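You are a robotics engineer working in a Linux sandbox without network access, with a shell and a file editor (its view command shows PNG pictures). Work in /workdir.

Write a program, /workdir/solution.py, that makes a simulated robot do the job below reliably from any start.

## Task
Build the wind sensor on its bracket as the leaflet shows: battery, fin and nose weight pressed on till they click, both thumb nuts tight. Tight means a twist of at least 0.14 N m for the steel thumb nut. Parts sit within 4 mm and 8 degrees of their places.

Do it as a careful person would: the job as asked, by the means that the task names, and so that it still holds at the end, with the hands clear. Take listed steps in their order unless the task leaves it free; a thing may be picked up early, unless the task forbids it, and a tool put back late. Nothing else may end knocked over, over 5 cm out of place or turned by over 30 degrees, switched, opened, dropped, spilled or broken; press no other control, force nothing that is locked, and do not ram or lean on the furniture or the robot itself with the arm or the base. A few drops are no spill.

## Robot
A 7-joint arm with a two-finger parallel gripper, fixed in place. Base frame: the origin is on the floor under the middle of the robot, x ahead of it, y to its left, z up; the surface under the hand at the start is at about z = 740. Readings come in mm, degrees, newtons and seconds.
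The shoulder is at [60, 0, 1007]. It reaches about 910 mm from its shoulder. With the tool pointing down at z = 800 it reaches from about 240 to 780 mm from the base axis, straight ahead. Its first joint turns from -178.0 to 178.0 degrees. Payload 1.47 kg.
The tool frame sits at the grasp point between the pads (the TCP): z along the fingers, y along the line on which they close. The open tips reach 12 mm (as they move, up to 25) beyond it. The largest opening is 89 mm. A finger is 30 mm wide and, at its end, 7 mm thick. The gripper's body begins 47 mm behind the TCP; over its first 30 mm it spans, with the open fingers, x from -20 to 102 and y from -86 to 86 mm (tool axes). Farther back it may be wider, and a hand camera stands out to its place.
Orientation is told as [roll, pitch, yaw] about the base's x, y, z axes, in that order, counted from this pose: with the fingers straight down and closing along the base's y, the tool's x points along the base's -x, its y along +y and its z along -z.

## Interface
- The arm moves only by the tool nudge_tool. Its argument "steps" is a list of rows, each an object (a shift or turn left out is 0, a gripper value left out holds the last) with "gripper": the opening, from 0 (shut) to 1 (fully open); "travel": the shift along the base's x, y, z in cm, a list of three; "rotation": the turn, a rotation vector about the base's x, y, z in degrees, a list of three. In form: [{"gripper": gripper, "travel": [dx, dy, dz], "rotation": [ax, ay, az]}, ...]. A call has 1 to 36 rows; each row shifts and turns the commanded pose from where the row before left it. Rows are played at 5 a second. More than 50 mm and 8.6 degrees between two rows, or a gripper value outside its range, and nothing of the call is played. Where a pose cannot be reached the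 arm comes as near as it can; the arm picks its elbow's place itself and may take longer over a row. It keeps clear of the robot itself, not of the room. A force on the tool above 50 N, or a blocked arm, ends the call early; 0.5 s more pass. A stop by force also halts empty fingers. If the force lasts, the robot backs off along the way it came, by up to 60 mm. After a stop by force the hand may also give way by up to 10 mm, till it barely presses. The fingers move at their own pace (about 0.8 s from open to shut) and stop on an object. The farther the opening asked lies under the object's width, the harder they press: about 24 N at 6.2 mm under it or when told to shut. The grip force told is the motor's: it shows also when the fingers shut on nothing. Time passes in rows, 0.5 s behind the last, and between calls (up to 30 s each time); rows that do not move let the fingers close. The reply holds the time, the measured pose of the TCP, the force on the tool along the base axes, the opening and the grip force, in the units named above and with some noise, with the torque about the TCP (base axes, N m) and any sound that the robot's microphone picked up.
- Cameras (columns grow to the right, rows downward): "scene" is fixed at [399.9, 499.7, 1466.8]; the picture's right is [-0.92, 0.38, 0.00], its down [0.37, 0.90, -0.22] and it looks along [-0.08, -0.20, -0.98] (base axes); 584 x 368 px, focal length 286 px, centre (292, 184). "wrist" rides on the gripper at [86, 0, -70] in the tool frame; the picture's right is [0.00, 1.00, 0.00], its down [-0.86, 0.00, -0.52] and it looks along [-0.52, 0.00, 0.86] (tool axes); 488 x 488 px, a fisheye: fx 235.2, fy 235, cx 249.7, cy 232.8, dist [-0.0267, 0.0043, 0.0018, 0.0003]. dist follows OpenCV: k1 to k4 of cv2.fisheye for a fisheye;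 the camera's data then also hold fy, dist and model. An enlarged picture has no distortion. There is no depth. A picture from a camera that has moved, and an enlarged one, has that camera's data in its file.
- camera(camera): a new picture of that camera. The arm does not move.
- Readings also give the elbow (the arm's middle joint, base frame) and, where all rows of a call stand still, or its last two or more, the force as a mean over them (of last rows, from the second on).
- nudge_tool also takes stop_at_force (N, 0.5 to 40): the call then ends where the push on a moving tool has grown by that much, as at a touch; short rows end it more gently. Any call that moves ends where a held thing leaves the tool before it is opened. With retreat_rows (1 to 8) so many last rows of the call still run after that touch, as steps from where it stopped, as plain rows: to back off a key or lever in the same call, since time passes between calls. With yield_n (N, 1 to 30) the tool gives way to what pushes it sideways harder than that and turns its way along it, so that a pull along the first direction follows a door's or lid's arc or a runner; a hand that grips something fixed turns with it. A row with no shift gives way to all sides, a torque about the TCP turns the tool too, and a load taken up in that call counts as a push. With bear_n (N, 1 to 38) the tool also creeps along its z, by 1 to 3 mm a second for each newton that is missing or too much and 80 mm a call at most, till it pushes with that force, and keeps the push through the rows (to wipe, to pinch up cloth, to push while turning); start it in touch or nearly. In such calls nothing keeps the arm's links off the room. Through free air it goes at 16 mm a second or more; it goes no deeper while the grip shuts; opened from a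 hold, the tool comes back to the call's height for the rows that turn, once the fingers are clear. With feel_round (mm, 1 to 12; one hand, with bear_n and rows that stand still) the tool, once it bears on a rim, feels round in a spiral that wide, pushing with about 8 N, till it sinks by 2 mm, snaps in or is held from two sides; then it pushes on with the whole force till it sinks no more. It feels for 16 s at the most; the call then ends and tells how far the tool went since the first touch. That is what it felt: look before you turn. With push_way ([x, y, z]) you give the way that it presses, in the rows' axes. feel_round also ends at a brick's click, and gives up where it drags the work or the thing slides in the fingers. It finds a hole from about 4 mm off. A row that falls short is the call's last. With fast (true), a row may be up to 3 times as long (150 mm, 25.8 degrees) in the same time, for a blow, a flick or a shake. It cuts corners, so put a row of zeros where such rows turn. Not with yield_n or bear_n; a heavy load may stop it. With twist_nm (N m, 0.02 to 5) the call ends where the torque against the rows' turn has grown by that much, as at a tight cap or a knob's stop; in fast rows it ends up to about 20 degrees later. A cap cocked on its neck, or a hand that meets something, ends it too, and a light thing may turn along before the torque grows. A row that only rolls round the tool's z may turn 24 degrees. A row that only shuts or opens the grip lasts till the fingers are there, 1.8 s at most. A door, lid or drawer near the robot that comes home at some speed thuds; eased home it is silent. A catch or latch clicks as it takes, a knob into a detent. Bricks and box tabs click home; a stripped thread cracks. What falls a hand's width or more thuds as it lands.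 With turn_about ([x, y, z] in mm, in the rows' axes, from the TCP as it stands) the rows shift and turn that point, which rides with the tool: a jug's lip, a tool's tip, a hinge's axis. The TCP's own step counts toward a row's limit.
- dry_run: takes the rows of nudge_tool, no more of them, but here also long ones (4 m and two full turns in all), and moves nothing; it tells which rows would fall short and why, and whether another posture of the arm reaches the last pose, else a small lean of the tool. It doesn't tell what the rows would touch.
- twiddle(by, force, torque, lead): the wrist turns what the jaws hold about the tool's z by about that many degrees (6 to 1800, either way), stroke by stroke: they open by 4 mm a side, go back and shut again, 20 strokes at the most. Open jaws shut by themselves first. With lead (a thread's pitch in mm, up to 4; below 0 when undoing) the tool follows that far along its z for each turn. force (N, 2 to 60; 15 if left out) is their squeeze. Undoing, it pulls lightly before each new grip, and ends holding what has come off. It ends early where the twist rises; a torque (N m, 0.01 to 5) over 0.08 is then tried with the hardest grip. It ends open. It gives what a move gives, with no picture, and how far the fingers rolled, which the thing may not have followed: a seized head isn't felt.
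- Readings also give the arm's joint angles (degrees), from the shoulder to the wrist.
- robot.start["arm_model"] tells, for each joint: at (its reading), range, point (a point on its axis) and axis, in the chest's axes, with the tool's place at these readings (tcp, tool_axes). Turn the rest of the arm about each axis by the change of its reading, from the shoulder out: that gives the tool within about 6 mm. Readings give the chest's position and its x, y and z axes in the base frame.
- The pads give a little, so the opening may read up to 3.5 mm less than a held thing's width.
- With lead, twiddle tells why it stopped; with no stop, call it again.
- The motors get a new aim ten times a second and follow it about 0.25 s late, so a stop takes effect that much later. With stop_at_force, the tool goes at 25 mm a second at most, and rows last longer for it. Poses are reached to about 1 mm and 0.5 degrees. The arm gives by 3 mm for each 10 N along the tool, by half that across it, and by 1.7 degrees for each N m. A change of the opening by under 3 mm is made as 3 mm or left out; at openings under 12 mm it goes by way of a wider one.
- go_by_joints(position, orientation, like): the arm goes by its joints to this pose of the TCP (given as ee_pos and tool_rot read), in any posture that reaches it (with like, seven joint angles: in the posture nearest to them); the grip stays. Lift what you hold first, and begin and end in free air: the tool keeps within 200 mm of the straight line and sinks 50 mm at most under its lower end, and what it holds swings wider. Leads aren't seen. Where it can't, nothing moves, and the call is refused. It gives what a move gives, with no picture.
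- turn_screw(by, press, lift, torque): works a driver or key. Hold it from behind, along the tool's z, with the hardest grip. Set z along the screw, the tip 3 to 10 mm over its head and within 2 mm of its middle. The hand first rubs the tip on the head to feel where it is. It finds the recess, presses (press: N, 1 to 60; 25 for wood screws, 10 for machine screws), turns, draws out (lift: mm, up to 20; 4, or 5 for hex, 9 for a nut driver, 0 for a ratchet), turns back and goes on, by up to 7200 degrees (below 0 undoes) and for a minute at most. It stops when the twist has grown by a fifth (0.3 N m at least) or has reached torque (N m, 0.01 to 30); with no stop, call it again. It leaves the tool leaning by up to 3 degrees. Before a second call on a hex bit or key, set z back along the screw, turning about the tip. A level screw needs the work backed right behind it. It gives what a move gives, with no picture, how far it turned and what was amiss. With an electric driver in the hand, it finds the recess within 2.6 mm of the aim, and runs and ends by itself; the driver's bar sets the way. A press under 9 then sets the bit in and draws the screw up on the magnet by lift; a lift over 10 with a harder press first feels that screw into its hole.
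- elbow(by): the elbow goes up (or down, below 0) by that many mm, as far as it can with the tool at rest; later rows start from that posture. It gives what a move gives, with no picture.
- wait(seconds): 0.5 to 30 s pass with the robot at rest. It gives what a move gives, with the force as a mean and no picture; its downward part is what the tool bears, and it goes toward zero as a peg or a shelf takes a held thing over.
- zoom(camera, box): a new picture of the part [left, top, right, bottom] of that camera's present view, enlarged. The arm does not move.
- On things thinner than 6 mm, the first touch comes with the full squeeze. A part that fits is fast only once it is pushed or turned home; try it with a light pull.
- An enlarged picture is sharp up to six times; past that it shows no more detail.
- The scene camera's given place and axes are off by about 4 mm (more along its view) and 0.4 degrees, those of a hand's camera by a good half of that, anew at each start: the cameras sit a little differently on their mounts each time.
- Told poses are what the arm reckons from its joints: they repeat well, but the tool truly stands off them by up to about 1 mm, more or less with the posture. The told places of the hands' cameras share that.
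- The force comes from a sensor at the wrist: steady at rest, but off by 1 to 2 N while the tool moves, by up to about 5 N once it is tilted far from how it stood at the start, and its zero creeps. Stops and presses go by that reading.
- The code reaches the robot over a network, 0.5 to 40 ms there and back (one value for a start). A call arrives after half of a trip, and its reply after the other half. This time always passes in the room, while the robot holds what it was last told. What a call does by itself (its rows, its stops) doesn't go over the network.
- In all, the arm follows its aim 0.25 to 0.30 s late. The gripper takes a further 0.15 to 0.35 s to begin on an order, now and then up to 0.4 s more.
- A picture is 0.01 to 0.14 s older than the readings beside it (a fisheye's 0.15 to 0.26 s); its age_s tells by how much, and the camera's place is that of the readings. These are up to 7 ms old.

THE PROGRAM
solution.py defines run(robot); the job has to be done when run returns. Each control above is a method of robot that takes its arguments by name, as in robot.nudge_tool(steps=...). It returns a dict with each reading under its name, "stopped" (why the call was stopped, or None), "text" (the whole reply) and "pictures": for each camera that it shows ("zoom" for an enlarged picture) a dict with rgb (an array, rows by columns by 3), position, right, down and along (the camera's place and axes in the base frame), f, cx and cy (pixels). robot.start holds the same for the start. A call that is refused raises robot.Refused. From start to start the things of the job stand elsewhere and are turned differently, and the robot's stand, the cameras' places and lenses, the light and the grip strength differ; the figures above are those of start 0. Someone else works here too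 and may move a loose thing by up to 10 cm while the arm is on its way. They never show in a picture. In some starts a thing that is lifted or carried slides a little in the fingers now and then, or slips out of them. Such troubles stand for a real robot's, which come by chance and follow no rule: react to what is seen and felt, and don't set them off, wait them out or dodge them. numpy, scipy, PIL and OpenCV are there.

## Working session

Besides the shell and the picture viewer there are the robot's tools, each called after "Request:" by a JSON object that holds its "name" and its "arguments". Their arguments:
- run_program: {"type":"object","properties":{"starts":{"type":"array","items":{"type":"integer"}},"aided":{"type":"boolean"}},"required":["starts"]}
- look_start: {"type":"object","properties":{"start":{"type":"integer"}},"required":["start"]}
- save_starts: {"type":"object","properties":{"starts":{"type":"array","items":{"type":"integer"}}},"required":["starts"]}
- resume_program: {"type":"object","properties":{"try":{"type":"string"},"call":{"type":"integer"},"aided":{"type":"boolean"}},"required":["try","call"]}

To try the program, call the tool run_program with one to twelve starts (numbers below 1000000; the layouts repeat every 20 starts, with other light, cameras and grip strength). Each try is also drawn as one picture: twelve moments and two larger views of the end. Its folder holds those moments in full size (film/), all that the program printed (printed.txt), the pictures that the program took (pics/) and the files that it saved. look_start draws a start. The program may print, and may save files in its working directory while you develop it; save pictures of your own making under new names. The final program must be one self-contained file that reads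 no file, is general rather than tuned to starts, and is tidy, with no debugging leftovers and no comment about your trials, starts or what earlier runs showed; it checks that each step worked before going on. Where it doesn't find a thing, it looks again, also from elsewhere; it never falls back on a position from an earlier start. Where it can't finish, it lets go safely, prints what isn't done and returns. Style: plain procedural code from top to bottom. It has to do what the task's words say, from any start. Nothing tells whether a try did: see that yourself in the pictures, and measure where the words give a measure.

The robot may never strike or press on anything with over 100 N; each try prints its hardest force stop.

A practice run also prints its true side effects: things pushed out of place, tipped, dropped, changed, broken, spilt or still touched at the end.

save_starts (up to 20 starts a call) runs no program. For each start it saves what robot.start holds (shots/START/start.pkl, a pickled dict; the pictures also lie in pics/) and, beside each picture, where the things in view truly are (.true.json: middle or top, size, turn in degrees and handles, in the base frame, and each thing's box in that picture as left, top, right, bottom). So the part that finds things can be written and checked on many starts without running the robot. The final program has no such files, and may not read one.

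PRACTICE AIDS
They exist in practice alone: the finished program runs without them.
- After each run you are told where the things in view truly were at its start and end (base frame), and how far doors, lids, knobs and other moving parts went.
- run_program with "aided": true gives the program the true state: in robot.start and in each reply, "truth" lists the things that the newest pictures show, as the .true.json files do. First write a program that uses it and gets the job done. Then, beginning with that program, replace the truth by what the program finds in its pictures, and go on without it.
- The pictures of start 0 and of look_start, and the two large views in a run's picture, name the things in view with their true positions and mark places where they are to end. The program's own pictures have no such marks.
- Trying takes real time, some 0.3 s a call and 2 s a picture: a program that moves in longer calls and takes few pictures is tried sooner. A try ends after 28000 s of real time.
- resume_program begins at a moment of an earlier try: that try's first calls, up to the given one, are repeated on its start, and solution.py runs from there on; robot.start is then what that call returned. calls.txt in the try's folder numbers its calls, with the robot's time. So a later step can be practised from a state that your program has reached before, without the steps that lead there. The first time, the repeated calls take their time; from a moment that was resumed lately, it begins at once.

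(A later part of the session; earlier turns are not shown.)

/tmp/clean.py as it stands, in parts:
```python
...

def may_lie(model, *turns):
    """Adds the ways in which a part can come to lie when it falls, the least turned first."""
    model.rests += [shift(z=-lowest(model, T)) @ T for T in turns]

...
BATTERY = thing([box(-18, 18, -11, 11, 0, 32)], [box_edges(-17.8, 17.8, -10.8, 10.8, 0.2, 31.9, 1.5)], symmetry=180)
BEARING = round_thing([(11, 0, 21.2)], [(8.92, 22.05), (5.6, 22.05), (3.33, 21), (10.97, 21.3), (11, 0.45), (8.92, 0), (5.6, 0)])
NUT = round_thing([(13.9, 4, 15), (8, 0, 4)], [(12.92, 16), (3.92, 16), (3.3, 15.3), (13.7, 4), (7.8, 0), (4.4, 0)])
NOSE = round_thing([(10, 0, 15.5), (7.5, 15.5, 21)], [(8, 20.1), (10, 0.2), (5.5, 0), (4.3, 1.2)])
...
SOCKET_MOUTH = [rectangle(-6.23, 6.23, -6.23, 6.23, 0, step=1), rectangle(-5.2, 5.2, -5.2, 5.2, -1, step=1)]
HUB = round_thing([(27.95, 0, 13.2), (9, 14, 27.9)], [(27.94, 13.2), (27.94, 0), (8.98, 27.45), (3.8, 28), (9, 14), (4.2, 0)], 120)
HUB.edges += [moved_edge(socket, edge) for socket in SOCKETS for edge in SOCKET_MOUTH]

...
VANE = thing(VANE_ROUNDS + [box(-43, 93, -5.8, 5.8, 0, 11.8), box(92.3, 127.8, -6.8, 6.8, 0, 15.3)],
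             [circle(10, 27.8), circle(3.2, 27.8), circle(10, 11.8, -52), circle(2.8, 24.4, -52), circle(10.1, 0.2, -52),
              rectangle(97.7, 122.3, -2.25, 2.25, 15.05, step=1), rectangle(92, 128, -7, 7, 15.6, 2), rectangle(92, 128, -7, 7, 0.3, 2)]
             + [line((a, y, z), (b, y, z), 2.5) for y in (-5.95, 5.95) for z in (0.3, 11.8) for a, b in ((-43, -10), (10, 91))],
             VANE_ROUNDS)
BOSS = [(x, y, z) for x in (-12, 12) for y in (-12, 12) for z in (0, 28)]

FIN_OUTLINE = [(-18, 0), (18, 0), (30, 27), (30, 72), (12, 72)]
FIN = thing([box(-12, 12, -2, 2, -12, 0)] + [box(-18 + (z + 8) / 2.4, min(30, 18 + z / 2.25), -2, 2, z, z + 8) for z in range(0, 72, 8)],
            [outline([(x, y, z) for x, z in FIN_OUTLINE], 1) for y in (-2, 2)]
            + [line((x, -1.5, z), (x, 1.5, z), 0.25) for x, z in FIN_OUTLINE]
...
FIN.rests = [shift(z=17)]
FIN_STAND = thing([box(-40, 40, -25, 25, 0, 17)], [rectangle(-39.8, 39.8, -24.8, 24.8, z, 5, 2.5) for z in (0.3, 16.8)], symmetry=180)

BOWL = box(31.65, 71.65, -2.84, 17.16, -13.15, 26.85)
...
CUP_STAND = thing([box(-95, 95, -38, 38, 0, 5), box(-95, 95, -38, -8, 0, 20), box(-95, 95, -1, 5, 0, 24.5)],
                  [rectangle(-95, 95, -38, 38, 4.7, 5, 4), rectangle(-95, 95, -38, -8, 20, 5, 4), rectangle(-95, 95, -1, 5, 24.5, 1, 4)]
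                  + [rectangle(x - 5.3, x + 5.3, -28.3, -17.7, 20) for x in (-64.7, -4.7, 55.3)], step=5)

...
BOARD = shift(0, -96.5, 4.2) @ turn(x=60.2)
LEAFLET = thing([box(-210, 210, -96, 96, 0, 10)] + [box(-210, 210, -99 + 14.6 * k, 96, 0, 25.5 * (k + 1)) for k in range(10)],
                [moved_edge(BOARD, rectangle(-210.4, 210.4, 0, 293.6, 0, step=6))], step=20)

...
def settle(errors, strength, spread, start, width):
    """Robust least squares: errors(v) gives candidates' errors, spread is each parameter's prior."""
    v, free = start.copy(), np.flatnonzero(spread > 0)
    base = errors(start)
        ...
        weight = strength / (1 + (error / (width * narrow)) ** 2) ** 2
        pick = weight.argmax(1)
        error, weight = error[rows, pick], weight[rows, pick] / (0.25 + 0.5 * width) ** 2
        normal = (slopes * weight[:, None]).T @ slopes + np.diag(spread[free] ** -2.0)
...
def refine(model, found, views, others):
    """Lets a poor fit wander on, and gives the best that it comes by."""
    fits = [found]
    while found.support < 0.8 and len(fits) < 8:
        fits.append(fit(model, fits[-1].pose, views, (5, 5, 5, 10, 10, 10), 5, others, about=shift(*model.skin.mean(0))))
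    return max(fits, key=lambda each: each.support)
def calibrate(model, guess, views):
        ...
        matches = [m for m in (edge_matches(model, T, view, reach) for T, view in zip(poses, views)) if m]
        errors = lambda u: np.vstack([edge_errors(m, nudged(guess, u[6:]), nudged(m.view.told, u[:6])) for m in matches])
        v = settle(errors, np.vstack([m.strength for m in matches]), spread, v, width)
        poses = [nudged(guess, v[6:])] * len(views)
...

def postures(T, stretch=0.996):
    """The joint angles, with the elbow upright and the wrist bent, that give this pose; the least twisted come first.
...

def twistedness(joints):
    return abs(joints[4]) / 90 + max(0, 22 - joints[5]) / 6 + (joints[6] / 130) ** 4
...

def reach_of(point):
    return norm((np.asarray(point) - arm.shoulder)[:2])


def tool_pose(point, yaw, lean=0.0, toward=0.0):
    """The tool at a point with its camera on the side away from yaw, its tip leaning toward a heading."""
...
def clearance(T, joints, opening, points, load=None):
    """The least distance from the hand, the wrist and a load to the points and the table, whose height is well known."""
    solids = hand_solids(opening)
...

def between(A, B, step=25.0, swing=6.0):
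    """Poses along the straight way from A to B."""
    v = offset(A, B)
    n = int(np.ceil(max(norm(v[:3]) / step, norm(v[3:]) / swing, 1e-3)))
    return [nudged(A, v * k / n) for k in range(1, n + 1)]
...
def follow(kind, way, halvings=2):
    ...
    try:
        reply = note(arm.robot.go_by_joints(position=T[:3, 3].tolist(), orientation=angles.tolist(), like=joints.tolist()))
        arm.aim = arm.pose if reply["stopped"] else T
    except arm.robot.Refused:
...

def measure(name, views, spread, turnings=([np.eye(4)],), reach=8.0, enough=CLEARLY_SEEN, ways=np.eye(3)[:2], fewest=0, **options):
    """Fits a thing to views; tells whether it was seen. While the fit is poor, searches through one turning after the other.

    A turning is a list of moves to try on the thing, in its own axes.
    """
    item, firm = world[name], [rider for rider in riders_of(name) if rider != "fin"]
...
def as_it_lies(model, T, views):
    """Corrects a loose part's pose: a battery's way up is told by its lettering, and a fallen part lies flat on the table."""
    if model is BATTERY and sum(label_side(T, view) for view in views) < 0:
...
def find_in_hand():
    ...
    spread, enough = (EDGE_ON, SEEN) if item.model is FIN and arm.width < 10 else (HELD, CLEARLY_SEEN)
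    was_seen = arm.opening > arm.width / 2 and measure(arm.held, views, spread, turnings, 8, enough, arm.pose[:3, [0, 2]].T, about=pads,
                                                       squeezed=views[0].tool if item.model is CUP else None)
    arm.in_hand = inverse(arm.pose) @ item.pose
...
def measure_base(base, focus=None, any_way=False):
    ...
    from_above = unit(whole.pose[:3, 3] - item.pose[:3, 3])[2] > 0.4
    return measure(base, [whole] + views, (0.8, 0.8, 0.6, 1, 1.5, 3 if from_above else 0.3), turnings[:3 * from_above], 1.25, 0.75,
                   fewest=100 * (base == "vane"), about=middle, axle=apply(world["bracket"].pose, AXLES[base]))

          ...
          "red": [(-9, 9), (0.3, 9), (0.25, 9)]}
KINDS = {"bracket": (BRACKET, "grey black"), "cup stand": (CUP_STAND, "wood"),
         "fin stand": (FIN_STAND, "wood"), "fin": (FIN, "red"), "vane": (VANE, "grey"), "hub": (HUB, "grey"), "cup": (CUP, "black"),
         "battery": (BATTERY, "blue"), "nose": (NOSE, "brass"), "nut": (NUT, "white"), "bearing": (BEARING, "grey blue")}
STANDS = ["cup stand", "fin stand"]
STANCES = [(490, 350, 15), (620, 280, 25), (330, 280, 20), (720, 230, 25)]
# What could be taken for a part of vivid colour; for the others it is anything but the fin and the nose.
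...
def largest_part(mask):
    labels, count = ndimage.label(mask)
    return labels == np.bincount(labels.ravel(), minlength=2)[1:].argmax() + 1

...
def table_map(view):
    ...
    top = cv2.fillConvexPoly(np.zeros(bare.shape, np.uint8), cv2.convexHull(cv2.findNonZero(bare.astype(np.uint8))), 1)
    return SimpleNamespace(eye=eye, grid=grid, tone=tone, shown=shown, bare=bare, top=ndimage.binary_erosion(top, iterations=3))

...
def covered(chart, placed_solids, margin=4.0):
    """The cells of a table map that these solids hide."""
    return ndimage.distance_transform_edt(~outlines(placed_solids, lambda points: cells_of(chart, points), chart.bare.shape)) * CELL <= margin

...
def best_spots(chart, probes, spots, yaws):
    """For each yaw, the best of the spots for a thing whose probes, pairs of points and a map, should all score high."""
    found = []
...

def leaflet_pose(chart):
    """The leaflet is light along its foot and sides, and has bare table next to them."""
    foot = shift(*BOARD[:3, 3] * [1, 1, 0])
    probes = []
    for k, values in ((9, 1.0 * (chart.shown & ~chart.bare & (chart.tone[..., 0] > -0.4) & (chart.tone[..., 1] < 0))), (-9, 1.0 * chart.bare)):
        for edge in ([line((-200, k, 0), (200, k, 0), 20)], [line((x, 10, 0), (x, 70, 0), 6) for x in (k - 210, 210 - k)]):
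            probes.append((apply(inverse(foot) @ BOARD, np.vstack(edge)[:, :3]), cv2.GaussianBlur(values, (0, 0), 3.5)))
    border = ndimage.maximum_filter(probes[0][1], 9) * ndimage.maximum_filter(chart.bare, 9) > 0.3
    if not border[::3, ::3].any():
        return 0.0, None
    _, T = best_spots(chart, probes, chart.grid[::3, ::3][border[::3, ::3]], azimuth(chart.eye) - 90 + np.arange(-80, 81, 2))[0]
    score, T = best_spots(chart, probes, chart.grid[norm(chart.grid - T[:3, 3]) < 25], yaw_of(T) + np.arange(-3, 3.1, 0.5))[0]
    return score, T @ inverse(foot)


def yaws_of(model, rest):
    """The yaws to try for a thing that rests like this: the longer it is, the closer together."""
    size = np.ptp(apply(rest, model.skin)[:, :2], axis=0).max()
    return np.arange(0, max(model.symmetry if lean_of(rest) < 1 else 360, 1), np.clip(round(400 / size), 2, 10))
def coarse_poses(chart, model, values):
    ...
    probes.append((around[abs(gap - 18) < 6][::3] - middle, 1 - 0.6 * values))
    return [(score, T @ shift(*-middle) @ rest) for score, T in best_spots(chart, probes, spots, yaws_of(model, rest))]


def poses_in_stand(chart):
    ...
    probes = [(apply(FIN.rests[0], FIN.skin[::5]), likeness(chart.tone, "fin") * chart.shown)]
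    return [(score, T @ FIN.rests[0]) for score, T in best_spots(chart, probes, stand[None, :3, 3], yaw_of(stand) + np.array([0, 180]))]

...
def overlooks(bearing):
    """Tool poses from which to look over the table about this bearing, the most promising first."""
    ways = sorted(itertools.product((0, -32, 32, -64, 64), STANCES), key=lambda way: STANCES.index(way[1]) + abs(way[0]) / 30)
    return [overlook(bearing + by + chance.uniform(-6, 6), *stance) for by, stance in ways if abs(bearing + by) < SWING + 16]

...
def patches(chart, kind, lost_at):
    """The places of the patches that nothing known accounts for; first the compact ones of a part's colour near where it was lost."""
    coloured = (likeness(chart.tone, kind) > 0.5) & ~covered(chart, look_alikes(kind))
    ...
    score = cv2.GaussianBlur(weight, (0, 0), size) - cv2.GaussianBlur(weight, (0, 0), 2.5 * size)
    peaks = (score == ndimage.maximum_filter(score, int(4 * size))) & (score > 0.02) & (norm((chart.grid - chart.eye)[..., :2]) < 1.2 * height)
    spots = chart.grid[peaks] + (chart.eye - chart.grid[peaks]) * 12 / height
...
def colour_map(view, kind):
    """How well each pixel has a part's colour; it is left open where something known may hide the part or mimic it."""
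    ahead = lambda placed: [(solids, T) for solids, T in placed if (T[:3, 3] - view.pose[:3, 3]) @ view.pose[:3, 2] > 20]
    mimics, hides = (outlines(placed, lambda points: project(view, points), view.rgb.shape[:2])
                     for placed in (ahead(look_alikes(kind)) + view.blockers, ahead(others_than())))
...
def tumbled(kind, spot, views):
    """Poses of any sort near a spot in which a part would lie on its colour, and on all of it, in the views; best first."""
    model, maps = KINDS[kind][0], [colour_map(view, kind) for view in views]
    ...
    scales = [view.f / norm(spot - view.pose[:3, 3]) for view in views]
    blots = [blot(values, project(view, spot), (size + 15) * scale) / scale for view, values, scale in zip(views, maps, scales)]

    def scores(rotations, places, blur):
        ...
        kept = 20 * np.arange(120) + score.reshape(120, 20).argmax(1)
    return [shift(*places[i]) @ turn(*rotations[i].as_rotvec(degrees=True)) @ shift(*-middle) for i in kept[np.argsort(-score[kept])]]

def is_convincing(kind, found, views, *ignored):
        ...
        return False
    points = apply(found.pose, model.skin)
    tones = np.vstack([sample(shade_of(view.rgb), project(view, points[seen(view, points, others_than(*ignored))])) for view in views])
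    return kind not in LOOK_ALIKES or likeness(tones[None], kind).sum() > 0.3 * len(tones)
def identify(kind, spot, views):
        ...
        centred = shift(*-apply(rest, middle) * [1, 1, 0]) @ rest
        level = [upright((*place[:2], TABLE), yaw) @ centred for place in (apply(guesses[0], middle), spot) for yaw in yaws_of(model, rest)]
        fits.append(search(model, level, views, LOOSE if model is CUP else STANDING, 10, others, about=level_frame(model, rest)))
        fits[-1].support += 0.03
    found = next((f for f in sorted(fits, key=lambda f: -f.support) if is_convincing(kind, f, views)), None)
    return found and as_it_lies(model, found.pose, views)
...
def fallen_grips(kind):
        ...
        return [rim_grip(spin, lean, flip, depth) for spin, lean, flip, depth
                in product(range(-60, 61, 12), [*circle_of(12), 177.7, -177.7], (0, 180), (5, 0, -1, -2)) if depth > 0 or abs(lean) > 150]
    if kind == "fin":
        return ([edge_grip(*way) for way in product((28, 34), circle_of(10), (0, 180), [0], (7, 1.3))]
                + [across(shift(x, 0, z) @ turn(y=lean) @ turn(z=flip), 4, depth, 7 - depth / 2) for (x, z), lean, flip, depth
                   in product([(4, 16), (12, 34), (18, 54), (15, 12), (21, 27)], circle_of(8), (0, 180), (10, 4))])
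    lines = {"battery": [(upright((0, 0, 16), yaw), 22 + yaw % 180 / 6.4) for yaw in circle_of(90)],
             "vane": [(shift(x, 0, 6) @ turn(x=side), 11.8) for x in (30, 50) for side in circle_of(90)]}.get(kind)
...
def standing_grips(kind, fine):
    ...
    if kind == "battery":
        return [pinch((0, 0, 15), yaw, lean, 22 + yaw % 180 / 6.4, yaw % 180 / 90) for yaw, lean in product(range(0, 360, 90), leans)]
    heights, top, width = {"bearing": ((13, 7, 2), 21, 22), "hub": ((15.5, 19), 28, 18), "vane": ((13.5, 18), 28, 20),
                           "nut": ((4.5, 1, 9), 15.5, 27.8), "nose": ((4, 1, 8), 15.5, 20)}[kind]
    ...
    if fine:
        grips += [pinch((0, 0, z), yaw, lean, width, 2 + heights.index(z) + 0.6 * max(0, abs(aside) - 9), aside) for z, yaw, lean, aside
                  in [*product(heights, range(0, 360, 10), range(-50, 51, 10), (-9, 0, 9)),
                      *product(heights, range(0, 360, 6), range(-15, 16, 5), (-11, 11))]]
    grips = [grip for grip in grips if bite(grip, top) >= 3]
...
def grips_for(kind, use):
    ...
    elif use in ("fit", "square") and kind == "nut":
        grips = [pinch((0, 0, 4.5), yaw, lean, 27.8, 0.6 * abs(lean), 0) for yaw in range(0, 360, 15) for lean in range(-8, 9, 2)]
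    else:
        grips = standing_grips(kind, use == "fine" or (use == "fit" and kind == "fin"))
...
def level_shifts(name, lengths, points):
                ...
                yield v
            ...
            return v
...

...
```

```bash
cd /workdir/dev; cat > p1.py <<'E'
from ed import *
import re
B,C,D,EE,F,G,H='b_models.py','c_fit.py','d_arm.py','e_hand.py','f_find.py','g_plan.py','h_job.py'
sub(B,'round_thing([(11, 0, 21.2)], [(8.92','round_thing([(11, 0, 21.2)],\n                      [(8.92')
sub(B,'(9, 14, 27.9)], [(27.94','(9, 14, 27.9)],\n                  [(27.94')
sub(B,'''             [circle(10, 27.8), circle(3.2, 27.8), circle(10, 11.8, -52), circle(2.8, 24.4, -52), circle(10.1, 0.2, -52),
              rectangle(97.7, 122.3, -2.25, 2.25, 15.05, step=1), rectangle(92, 128, -7, 7, 15.6, 2), rectangle(92, 128, -7, 7, 0.3, 2)]
             + [line((a, y, z), (b, y, z), 2.5) for y in (-5.95, 5.95) for z in (0.3, 11.8) for a, b in ((-43, -10), (10, 91))],
''','''             [circle(10, 27.8), circle(3.2, 27.8), circle(10, 11.8, -52), circle(2.8, 24.4, -52),
              circle(10.1, 0.2, -52), rectangle(97.7, 122.3, -2.25, 2.25, 15.05, step=1),
              rectangle(92, 128, -7, 7, 15.6, 2), rectangle(92, 128, -7, 7, 0.3, 2)]
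             + [line((a, y, z), (b, y, z), 2.5)
                for y in (-5.95, 5.95) for z in (0.3, 11.8) for a, b in ((-43, -10), (10, 91))],
''')
sub(B,'-12, 0)] + [box(-18 + (z','-12, 0)]\n            + [box(-18 + (z')
sub(B,'0, 17)], [rectangle(-39.8','0, 17)],\n                  [rectangle(-39.8')
sub(B,'20, 5, 4), rectangle(-95, 95, -1','20, 5, 4),\n                   rectangle(-95, 95, -1')
sub(B,'0, 10)] + [box(-210','0, 10)]\n                + [box(-210')
sub(B,'def may_lie(model, *turns):','def may_lie(model, *tumbles):'); sub(B,'@ T for T in turns]','@ T for T in tumbles]')
sub(C,'''    fits = [found]
    while found.support < 0.8 and len(fits) < 8:
        fits.append(fit(model, fits[-1].pose, views, (5, 5, 5, 10, 10, 10), 5, others, about=shift(*model.skin.mean(0))))''','''    fits, middle = [found], shift(*model.skin.mean(0))
    while found.support < 0.8 and len(fits) < 8:
        fits.append(fit(model, fits[-1].pose, views, (5, 5, 5, 10, 10, 10), 5, others, about=middle))''')
sub(C,'nudged(m.view.told, u[:6])) for m in matches])','nudged(m.view.told, u[:6]))\n                                      for m in matches])')
sub(C,'v, free = start.copy()','v, free = start.copy()'); sub(C,'''        pick = weight.argmax(1)
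        error, weight = error[rows, pick], weight[rows, pick]''','''        best = weight.argmax(1)
        error, weight = error[rows, best], weight[rows, best]''')
sub(D,'"""The least distance from the hand, the wrist and a load to the points and the table, whose height is well known."""','"""The least distance from the hand, the wrist and a load to the points and the table."""')
sub(D,'orientation=angles.tolist(), like=','orientation=angles.tolist(),\n                                            like=')
sub(D,'''def reach_of(point):
    return norm((np.asarray(point) - arm.shoulder)[:2])


''','')
s=open(D).read(); a=s.index('def postures'); b=s.index('def twistedness'); s=s[:a]+s[a:b].replace('table','angles').replace('swing','waist')+s[b:]
s=s.replace('step=25.0, swing=6.0','step=25.0, degrees=6.0').replace('norm(v[3:]) / swing','norm(v[3:]) / degrees'); open(D,'w').write(s)
sub(EE,'enough=CLEARLY_SEEN, ways=np.eye(3)[:2], fewest','enough=CLEARLY_SEEN, ways=np.eye(3)[:2],\n            fewest')
sub(EE,'''"""Fits a thing to views; tells whether it was seen. While the fit is poor, searches through one turning after the other.

    A turning is a list of moves to try on the thing, in its own axes.''','''"""Fits a thing to views; tells whether it was seen.

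    While the fit is poor, it searches through one turning after the other: a list of moves to try on
    the thing, in its own axes.''')
sub(EE,"Corrects a loose part's pose: a battery's way up is told by its lettering, and a fallen part lies flat on the table.","Corrects a loose part's pose: a battery's lettering tells its way up, and a fallen part lies flat.")
sub(EE,'''    was_seen = arm.opening > arm.width / 2 and measure(arm.held, views, spread, turnings, 8, enough, arm.pose[:3, [0, 2]].T, about=pads,
                                                       squeezed=views[0].tool if item.model is CUP else None)''','''    squeezed = views[0].tool if item.model is CUP else None
    was_seen = arm.opening > arm.width / 2 and measure(arm.held, views, spread, turnings, 8, enough,
                                                       arm.pose[:3, [0, 2]].T, about=pads, squeezed=squeezed)''')
sub(EE,'''    return measure(base, [whole] + views, (0.8, 0.8, 0.6, 1, 1.5, 3 if from_above else 0.3), turnings[:3 * from_above], 1.25, 0.75,
                   fewest=''','''    spread = (0.8, 0.8, 0.6, 1, 1.5, 3 if from_above else 0.3)
    return measure(base, [whole] + views, spread, turnings if from_above else [], 1.25, 0.75,
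                   fewest=''')
s=open(EE).read(); open(EE,'w').write(re.sub(r'\bturns\(','turning(',s))
sub(F,'''KINDS = {"bracket": (BRACKET, "grey black"), "cup stand": (CUP_STAND, "wood"),
         "fin stand": (FIN_STAND, "wood"), "fin": (FIN, "red"),''','''KINDS = {"bracket": (BRACKET, "grey black"), "cup stand": (CUP_STAND, "wood"), "fin stand": (FIN_STAND, "wood"),
         "fin": (FIN, "red"),''')
sub(F,'(NUT, "white"), "bearing"','(NUT, "white"),\n         "bearing"')
sub(F,'''    return SimpleNamespace(eye=eye, grid=grid, tone=tone, shown=shown, bare=bare, top=ndimage.binary_erosion(top, iterations=3))''','''    top = ndimage.binary_erosion(top, iterations=3)
    return SimpleNamespace(eye=eye, grid=grid, tone=tone, shown=shown, bare=bare, top=top)''')
sub(F,'''    return ndimage.distance_transform_edt(~outlines(placed_solids, lambda points: cells_of(chart, points), chart.bare.shape)) * CELL <= margin''','''    hidden = outlines(placed_solids, lambda points: cells_of(chart, points), chart.bare.shape)
    return ndimage.distance_transform_edt(~hidden) * CELL <= margin''')
sub(F,'"""For each yaw, the best of the spots for a thing whose probes, pairs of points and a map, should all score high."""','"""For each yaw, the best spot for a thing whose probes, pairs of points and a map, should all score high."""')
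redef(F,'leaflet_pose','''
def leaflet_pose(chart):
    """The leaflet is light along its foot and sides, and has bare table next to them."""
    foot, probes = shift(*BOARD[:3, 3] * [1, 1, 0]), []
    light = chart.shown & ~chart.bare & (chart.tone[..., 0] > -0.4) & (chart.tone[..., 1] < 0)
    for inward, values in ((9, light), (-9, chart.bare)):
        sides = np.vstack([line((x, 10, 0), (x, 70, 0), 6) for x in (inward - 210, 210 - inward)])
        for edge in (line((-200, inward, 0), (200, inward, 0), 20), sides):
            probes.append((apply(inverse(foot) @ BOARD, edge[:, :3]), cv2.GaussianBlur(1.0 * values, (0, 0), 3.5)))
    border = ndimage.maximum_filter(probes[0][1], 9) * ndimage.maximum_filter(chart.bare, 9) > 0.3
    spots = chart.grid[::3, ::3][border[::3, ::3]]
    if not len(spots):
        return 0.0, None
    _, T = best_spots(chart, probes, spots, azimuth(chart.eye) - 90 + np.arange(-80, 81, 2))[0]
    spots = chart.grid[norm(chart.grid - T[:3, 3]) < 25]
    score, T = best_spots(chart, probes, spots, yaw_of(T) + np.arange(-3, 3.1, 0.5))[0]
    return score, T @ inverse(foot)
''')
sub(F,'''    return [(score, T @ FIN.rests[0]) for score, T in best_spots(chart, probes, stand[None, :3, 3], yaw_of(stand) + np.array([0, 180]))]''','''    yaws = yaw_of(stand), yaw_of(stand) + 180
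    return [(score, T @ FIN.rests[0]) for score, T in best_spots(chart, probes, stand[None, :3, 3], yaws)]''')
sub(F,'''    ways = sorted(itertools.product((0, -32, 32, -64, 64), STANCES), key=lambda way: STANCES.index(way[1]) + abs(way[0]) / 30)
    return [overlook(bearing + by + chance.uniform(-6, 6), *stance) for by, stance in ways if abs(bearing + by) < SWING + 16]''','''    ways = [(by, vantage) for by in (0, -32, 32, -64, 64) for vantage in VANTAGES if abs(bearing + by) < SWING + 16]
    ways.sort(key=lambda way: VANTAGES.index(way[1]) + abs(way[0]) / 30)
    return [overlook(bearing + by + chance.uniform(-6, 6), *vantage) for by, vantage in ways]''')
sub(F,'STANCES = [','# Reach, height and lean of the tool for a wide look.\nVANTAGES = [')
sub(F,"The places of the patches that nothing known accounts for; first the compact ones of a part's colour near where it was lost.","Patches that nothing known accounts for; first the compact ones of a part's colour near where it was lost.")
sub(F,'''    peaks = (score == ndimage.maximum_filter(score, int(4 * size))) & (score > 0.02) & (norm((chart.grid - chart.eye)[..., :2]) < 1.2 * height)''','''    near = norm((chart.grid - chart.eye)[..., :2]) < 1.2 * height
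    peaks = (score == ndimage.maximum_filter(score, int(4 * size))) & (score > 0.02) & near''')
sub(F,'''    ahead = lambda placed: [(solids, T) for solids, T in placed if (T[:3, 3] - view.pose[:3, 3]) @ view.pose[:3, 2] > 20]
''','''    def ahead(placed):
        return [(solids, T) for solids, T in placed if (T[:3, 3] - view.pose[:3, 3]) @ view.pose[:3, 2] > 20]

''')
sub(F,"Poses of any sort near a spot in which a part would lie on its colour, and on all of it, in the views; best first.","Poses of any sort near a spot in which a part would just cover its colour in the views; best first.")
sub(F,'''    blots = [blot(values, project(view, spot), (size + 15) * scale) / scale for''','''    blots = [blot(values, project(view, spot), (size + 15) * scale) / scale\n             for''')
sub(F,''' @ shift(*-middle) for i in kept[np.argsort''',''' @ shift(*-middle)\n            for i in kept[np.argsort''')
sub(F,'''    points = apply(found.pose, model.skin)
    tones = np.vstack([sample(shade_of(view.rgb), project(view, points[seen(view, points, others_than(*ignored))])) for view in views])''','''    points, others = apply(found.pose, model.skin), others_than(*ignored)
    tones = np.vstack([sample(shade_of(view.rgb), project(view, points[seen(view, points, others)])) for view in views])''')
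sub(F,'''        level = [upright((*place[:2], TABLE), yaw) @ centred for place in (apply(guesses[0], middle), spot) for yaw in yaws_of(model, rest)]
        fits.append(search(model, level, views, LOOSE if model is CUP else STANDING, 10, others, about=level_frame(model, rest)))''','''        level = [upright((*place[:2], TABLE), yaw) @ centred
                 for place in (apply(guesses[0], middle), spot) for yaw in yaws_of(model, rest)]
        spread = LOOSE if model is CUP else STANDING
        fits.append(search(model, level, views, spread, 10, others, about=level_frame(model, rest)))''')
sub(F,'''    labels, count = ndimage.label(mask)
''','''    labels = ndimage.label(mask)[0]
''')
sub(G,'(5, 0, -1, -2)) if depth > 0','(5, 0, -1, -2))\n                if depth > 0')
sub(G,'''7 - depth / 2) for (x, z), lean, flip, depth
                   in product([(4, 16), (12, 34), (18, 54), (15, 12), (21, 27)], circle_of(8), (0, 180), (10, 4))])''','''7 - depth / 2)
                   for (x, z), lean, flip, depth
                   in product([(4, 16), (12, 34), (18, 54), (15, 12), (21, 27)], circle_of(8), (0, 180), (10, 4))])''')
sub(G,'yaw % 180 / 90) for yaw, lean in','yaw % 180 / 90)\n                for yaw, lean in')
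sub(G,'''aside) for z, yaw, lean, aside
                  in [*product(heights, range(0, 360, 10), range(-50, 51, 10), (-9, 0, 9)),
                      *product(heights, range(0, 360, 6), range(-15, 16, 5), (-11, 11))]]''','''aside)
                  for z, yaw, lean, aside in [*product(heights, range(0, 360, 10), range(-50, 51, 10), (-9, 0, 9)),
                                              *product(heights, range(0, 360, 6), range(-15, 16, 5), (-11, 11))]]''')
sub(G,'0.6 * abs(lean), 0) for yaw','0.6 * abs(lean), 0)\n                 for yaw')
s=open(G).read(); open(G,'w').write(re.sub(r'\bacross\(','grip_across(',s))
sub(G,'''            if all(gap_after(name, v * share + 2 * UP, points) > tightest for share in np.linspace(0, 1, length // 7 + 1)):''','''            shares = np.linspace(0, 1, length // 7 + 1)
            if all(gap_after(name, v * share + 2 * UP, points) > tightest for share in shares):''')
sub(G,'''        if way_is_clear(way_through(T, joints, between(T, aside, 8) + between(aside, shift(z=22) @ aside, 8)), width, points):''','''        poses = between(T, aside, 8) + between(aside, shift(z=22) @ aside, 8)
        if way_is_clear(way_through(T, joints, poses), width, points):''')
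sub(G,'''        if (hand_height(T, grip.width) < 0.4 or all(hand_height(place @ grip.shut, grip.width) < 0.4 for place in places)
''','''        if (hand_height(T, grip.width) < 0.4
                or all(hand_height(place @ grip.shut, grip.width) < 0.4 for place in places)
''')
redef(G,'remoteness','''
def remoteness(spots, points, room):
    """How ill spots suit a part: they should be well within reach and the table's edge, with room from the points."""
    cramped = (room - cdist(spots[:, :2], points[:, :2]).min(1)).clip(min=0) / 6
    behind = (abs(np.array([azimuth(spot) for spot in spots])) - 95).clip(min=0)
    far = abs(norm((spots - arm.shoulder)[:, :2]) - 500) / 60
    return cramped + behind + far + (100 - from_edge(spots)).clip(min=0) / 15
''')
sub(G,"The pose in which the shut fingers can bear on a part, and the shift that draws it to the best place; None where there is none.","A pose in which the shut fingers bear on a part, and the shift that draws it to the best place; or None.")
sub(G,'''    shifts = np.array([v for v in level_shifts(name, (40, 80, 120), points) if from_edge(body + v).min() > 40]).reshape(-1, 3)
    costs = 3 * remoteness(middle + shifts, points[::5], 40) if len(shifts) else []''','''    shifts = [v for v in level_shifts(name, (40, 80, 120), points) if from_edge(body + v).min() > 40]
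    costs = 3 * remoteness(middle + shifts, points[::5], 40) if shifts else []''')
sub(G,'''            if cost + nearer / 6 + costs[i] < best[0] and way_is_clear(straight_way(T, joints, shift(*shifts[i]) @ T), 0, points):
                best = cost + nearer / 6 + costs[i], (T, shifts[i])''','''            total = cost + nearer / 6 + costs[i]
            if total < best[0] and way_is_clear(straight_way(T, joints, shift(*shifts[i]) @ T), 0, points):
                best = total, (T, shifts[i])''')
sub(G,'''        return [T @ shift(z=12) @ FIN.rests[0] for T in spun(world["fin stand"].pose, 180)] if "fin stand" in world else []''','''        stands = spun(world["fin stand"].pose, 180) if "fin stand" in world else []
        return [T @ shift(z=12) @ FIN.rests[0] for T in stands]''')
sub(H,'''HOLDER, LOW_POST, TALL_POST = [(x, y, 43 + 12 * (x * y > 0)) for x in (-24, 24) for y in (-17, 17)], post(-120, 56), post(120, 90)''','''HOLDER = [(x, y, 43 + 12 * (x * y > 0)) for x in (-24, 24) for y in (-17, 17)]
LOW_POST, TALL_POST = post(-120, 56), post(120, 90)''')
s=open(H).read(); s=re.sub(r'\bstep\(','stage(',s).replace('plan_stage(','plan_step('); open(H,'w').write(s)
sub(H,"Takes the camera to one side of a point after the other, where it can; first to those with a good sight of the named thing.","Takes the camera to one side of a point after the other; first to those with a good sight of the named thing.")
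sub(H,'''    leans = [(lean, bearing) for lean in (0, 15, 30, 45)] + [(lean, bearing + 55 * np.sign(bearing)) for lean in (45, 60) if abs(bearing) > 90]''','''    leans = [(lean, bearing) for lean in (0, 15, 30, 45)]
    if abs(bearing) > 90:
        leans += [(lean, bearing + 55 * np.sign(bearing)) for lean in (45, 60)]''')
sub(H,'''    views = [snap(apply(bracket.pose, focus), 7) for _ in itertools.islice(go_round(apply(bracket.pose, [0, 0, 70]), 230), 4)
             for focus in (HOLDER, LOW_POST, TALL_POST)]''','''    sides = itertools.islice(go_round(apply(bracket.pose, [0, 0, 70]), 230), 4)
    views = [snap(apply(bracket.pose, focus), 7) for _ in sides for focus in (HOLDER, LOW_POST, TALL_POST)]''')
sub(H,'''    play(between(arm.aim, shift(*v) @ arm.aim, 4), bear_n=float(np.clip(4 + arm.idle_force[2], 1, 38)), push_way=[0, 0, -1])''','''    bear_along(between(arm.aim, shift(*v) @ arm.aim, 4), 4)''')
redef(EE,'bear_down','''
def bear_along(poses, force, **options):
    """Moves through the poses, pushing down with a force."""
    return play(poses, bear_n=float(np.clip(force + arm.idle_force[2], 1, 38)), push_way=[0, 0, -1], **options)


def bear_down(force, rows=8, at=None, **options):
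    """Pushes down on the spot. The arm gives sideways under the force, so the tool may be brought back to a pose."""
    return bear_along([arm.aim if at is None else at] * rows, force, **options)
''')
sub(H,'''    if kind == "fin" or cdist(apply(item.pose, item.model.skin[::9])[:, :2], apply(poses["bracket"], SENSOR.skin)[:, :2]).min() > 80:''','''    gap = cdist(apply(item.pose, item.model.skin[::9])[:, :2], apply(poses["bracket"], SENSOR.skin)[:, :2]).min()
    if kind == "fin" or gap > 80:''')
sub(H,'''        stand_ins[i] = SimpleNamespace(model=ROTOR if (each.kind, kind) == ("hub", "cup") else KINDS[each.kind][0], pose=poses[each.kind])''','''        model = ROTOR if (each.kind, kind) == ("hub", "cup") else KINDS[each.kind][0]
        stand_ins[i] = SimpleNamespace(model=model, pose=poses[each.kind])''')
sub(H,'yaw, lean, 11.8)) for x in (45, 70)','yaw, lean, 11.8))\n                 for x in (45, 70)')
sub(H,'''            best = min(best, (grip.cost + stance(pose @ grip.tool, grip.opening, points)[0], grip), key=lambda entry: entry[0])''','''            cost = grip.cost + stance(pose @ grip.tool, grip.opening, points)[0]
            best = min(best, (cost, grip), key=lambda entry: entry[0])''')
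sub(H,'''    return min(spun(seat_of(todo), 1 if todo.kind == "vane" else item.model.symmetry), key=lambda T: norm(offset(T, item.pose)[3:]))''','''    seats = spun(seat_of(todo), 1 if todo.kind == "vane" else item.model.symmetry)
    return min(seats, key=lambda T: norm(offset(T, item.pose)[3:]))''')
sub(H,'''    fits = [fit(item.model, item.pose, views, LOOSE, 3, others_than(name)), search(item.model, guesses, views, LOOSE, 2.5, others_than(name))]
    found = refine(item.model, max(fits, key=lambda found: found.support), views, others_than(name))''','''    others = others_than(name)
    fits = [fit(item.model, item.pose, views, LOOSE, 3, others), search(item.model, guesses, views, LOOSE, 2.5, others)]
    found = refine(item.model, max(fits, key=lambda each: each.support), views, others)''')
sub(H,'''    turns = {"hub": range''','''    swings = {"hub": range'''); sub(H,'sorted(turns, key=abs)','sorted(swings, key=abs)')
E
python3 p1.py; ./final.sh /tmp/clean.py; awk 'length>120 {print NR": "$0}' /tmp/clean.py; python3 unused.py /tmp/clean.py; grep -n "stage" h_job.py; cat > x2.py <<'E'
def run(robot):
    global FIRST
    restore(robot,RUN,TAG); FIRST=int(TAG)
    try: build(); print('built')
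    except Trouble as e: print('Not finished',e)
    withdraw()
E
```

```text
1694:          stage("nose", "vane", shift(-52, 0, 12), 12.5, 3, [(-66, -13, 0), (-66, 13, 26), (-38, 13, 0), (-38, -13, 26)]),
1695:          stage("fin", "vane", shift(110, 0, 16), 12, 3.5, [(85, -12, 0), (85, 12, 16), (135, 12, 0), (135, -12, 16)], 8)]
unused top ['run']
twice ['FIN', 'BOWL', 'CUP']
8:def stage(kind, base, seat, entry, rests_at, focus, dip=0.0):
19:STEPS = [stage("battery", "bracket", shift(z=42), 14, 9, HOLDER),
20:         stage("bearing", "bracket", shift(-120, 0, 46), 60, 0, LOW_POST),
21:         stage("bearing", "bracket", shift(120, 0, 80), 60, 0, TALL_POST),
22:         stage("hub", "bracket", shift(*AXLES["hub"]), 38, 0, LOW_POST),
23:         *[stage("cup", "hub", socket, 11, 0, None) for socket in SOCKETS],
24:         stage("vane", "bracket", shift(*AXLES["vane"]), 38, 0, TALL_POST),
25:         stage("nut", "bracket", shift(-120, 0, 97), 9, 6, LOW_POST),
26:         stage("nut", "bracket", shift(120, 0, 131), 9, 6, TALL_POST),
27:         stage("nose", "vane", shift(-52, 0, 12), 12.5, 3, [(-66, -13, 0), (-66, 13, 26), (-38, 13, 0), (-38, -13, 26)]),
28:         stage("fin", "vane", shift(110, 0, 16), 12, 3.5, [(85, -12, 0), (85, 12, 16), (135, 12, 0), (135, -12, 16)], 8)]
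```

```bash
cd /workdir/dev; cat > p1.py <<'E'
from ed import *
H='h_job.py'
sub(H,'12.5, 3, [(-66, -13, 0), (-66, 13, 26), (-38, 13, 0), (-38, -13, 26)])','12.5, 3, NOSE_PIN)')
sub(H,'12, 3.5, [(85, -12, 0), (85, 12, 16), (135, 12, 0), (135, -12, 16)], 8)]','12, 3.5, FIN_SLOT, 8)]')
sub(H,'''post(120, 90)
''','''post(120, 90)
NOSE_PIN = [(-66, -13, 0), (-66, 13, 26), (-38, 13, 0), (-38, -13, 26)]
FIN_SLOT = [(85, -12, 0), (85, 12, 16), (135, 12, 0), (135, -12, 16)]
''')
E
python3 p1.py; ./build.sh; (OMP_NUM_THREADS=1 python3 fake.py '[11]' 2>&1 | tail -3 &  OMP_NUM_THREADS=1 python3 t23.py '[("046",163)]' 2>&1 | tail; wait)
```

```text
163 battery 56 5s TRUTH ([366.0, 395.0, 751.0], 90) | 0.35 0.37 0.40 0.31 0.36 ..  0.30 0.97 0.45 0.30 | 0.97 468 [366. 394. 751.] 90
163 nut 141 4s TRUTH ([560.0, 181.0, 748.0], 0) | 0.38 0.36 0.33 0.29 0.27 ..  1.00 0.36 0.44 | 1.00 406 [560. 180. 747.] 0
11 61s aside cup 2 1 1 [438 366 749] 90|<cup 2 e401 z245>|<cup 2 e447 z245>|aside cup 3 7 4 [450 436 749] 90|<cup 3 e322 z244>|<cup 3 e323 z244>|battery 5 1 0|bearing 1 2 0 0|bearing 2 2 0 0|aside hub 18 12 [520 300 741] 0|<hub e177 z431>|<hub e334 z431>|hub 0 0 0|cup 3 2 0 75|swing hub 75 hub 0|cup 1 3 0 -120|swing hub -120 cup 3 3|<cup 1 e324 z238>|cup 2 3 0 -120|swing hub -120 cup 1 3|swing hub 45 cup 3 3|vane 0 0 0|nut 2 1 0 0|nut 1 1 0 0|nose 4 3 0|<nose e393 z310>|<nose e441 z310>|fin 6 4 0|<fin e274 z230>
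```

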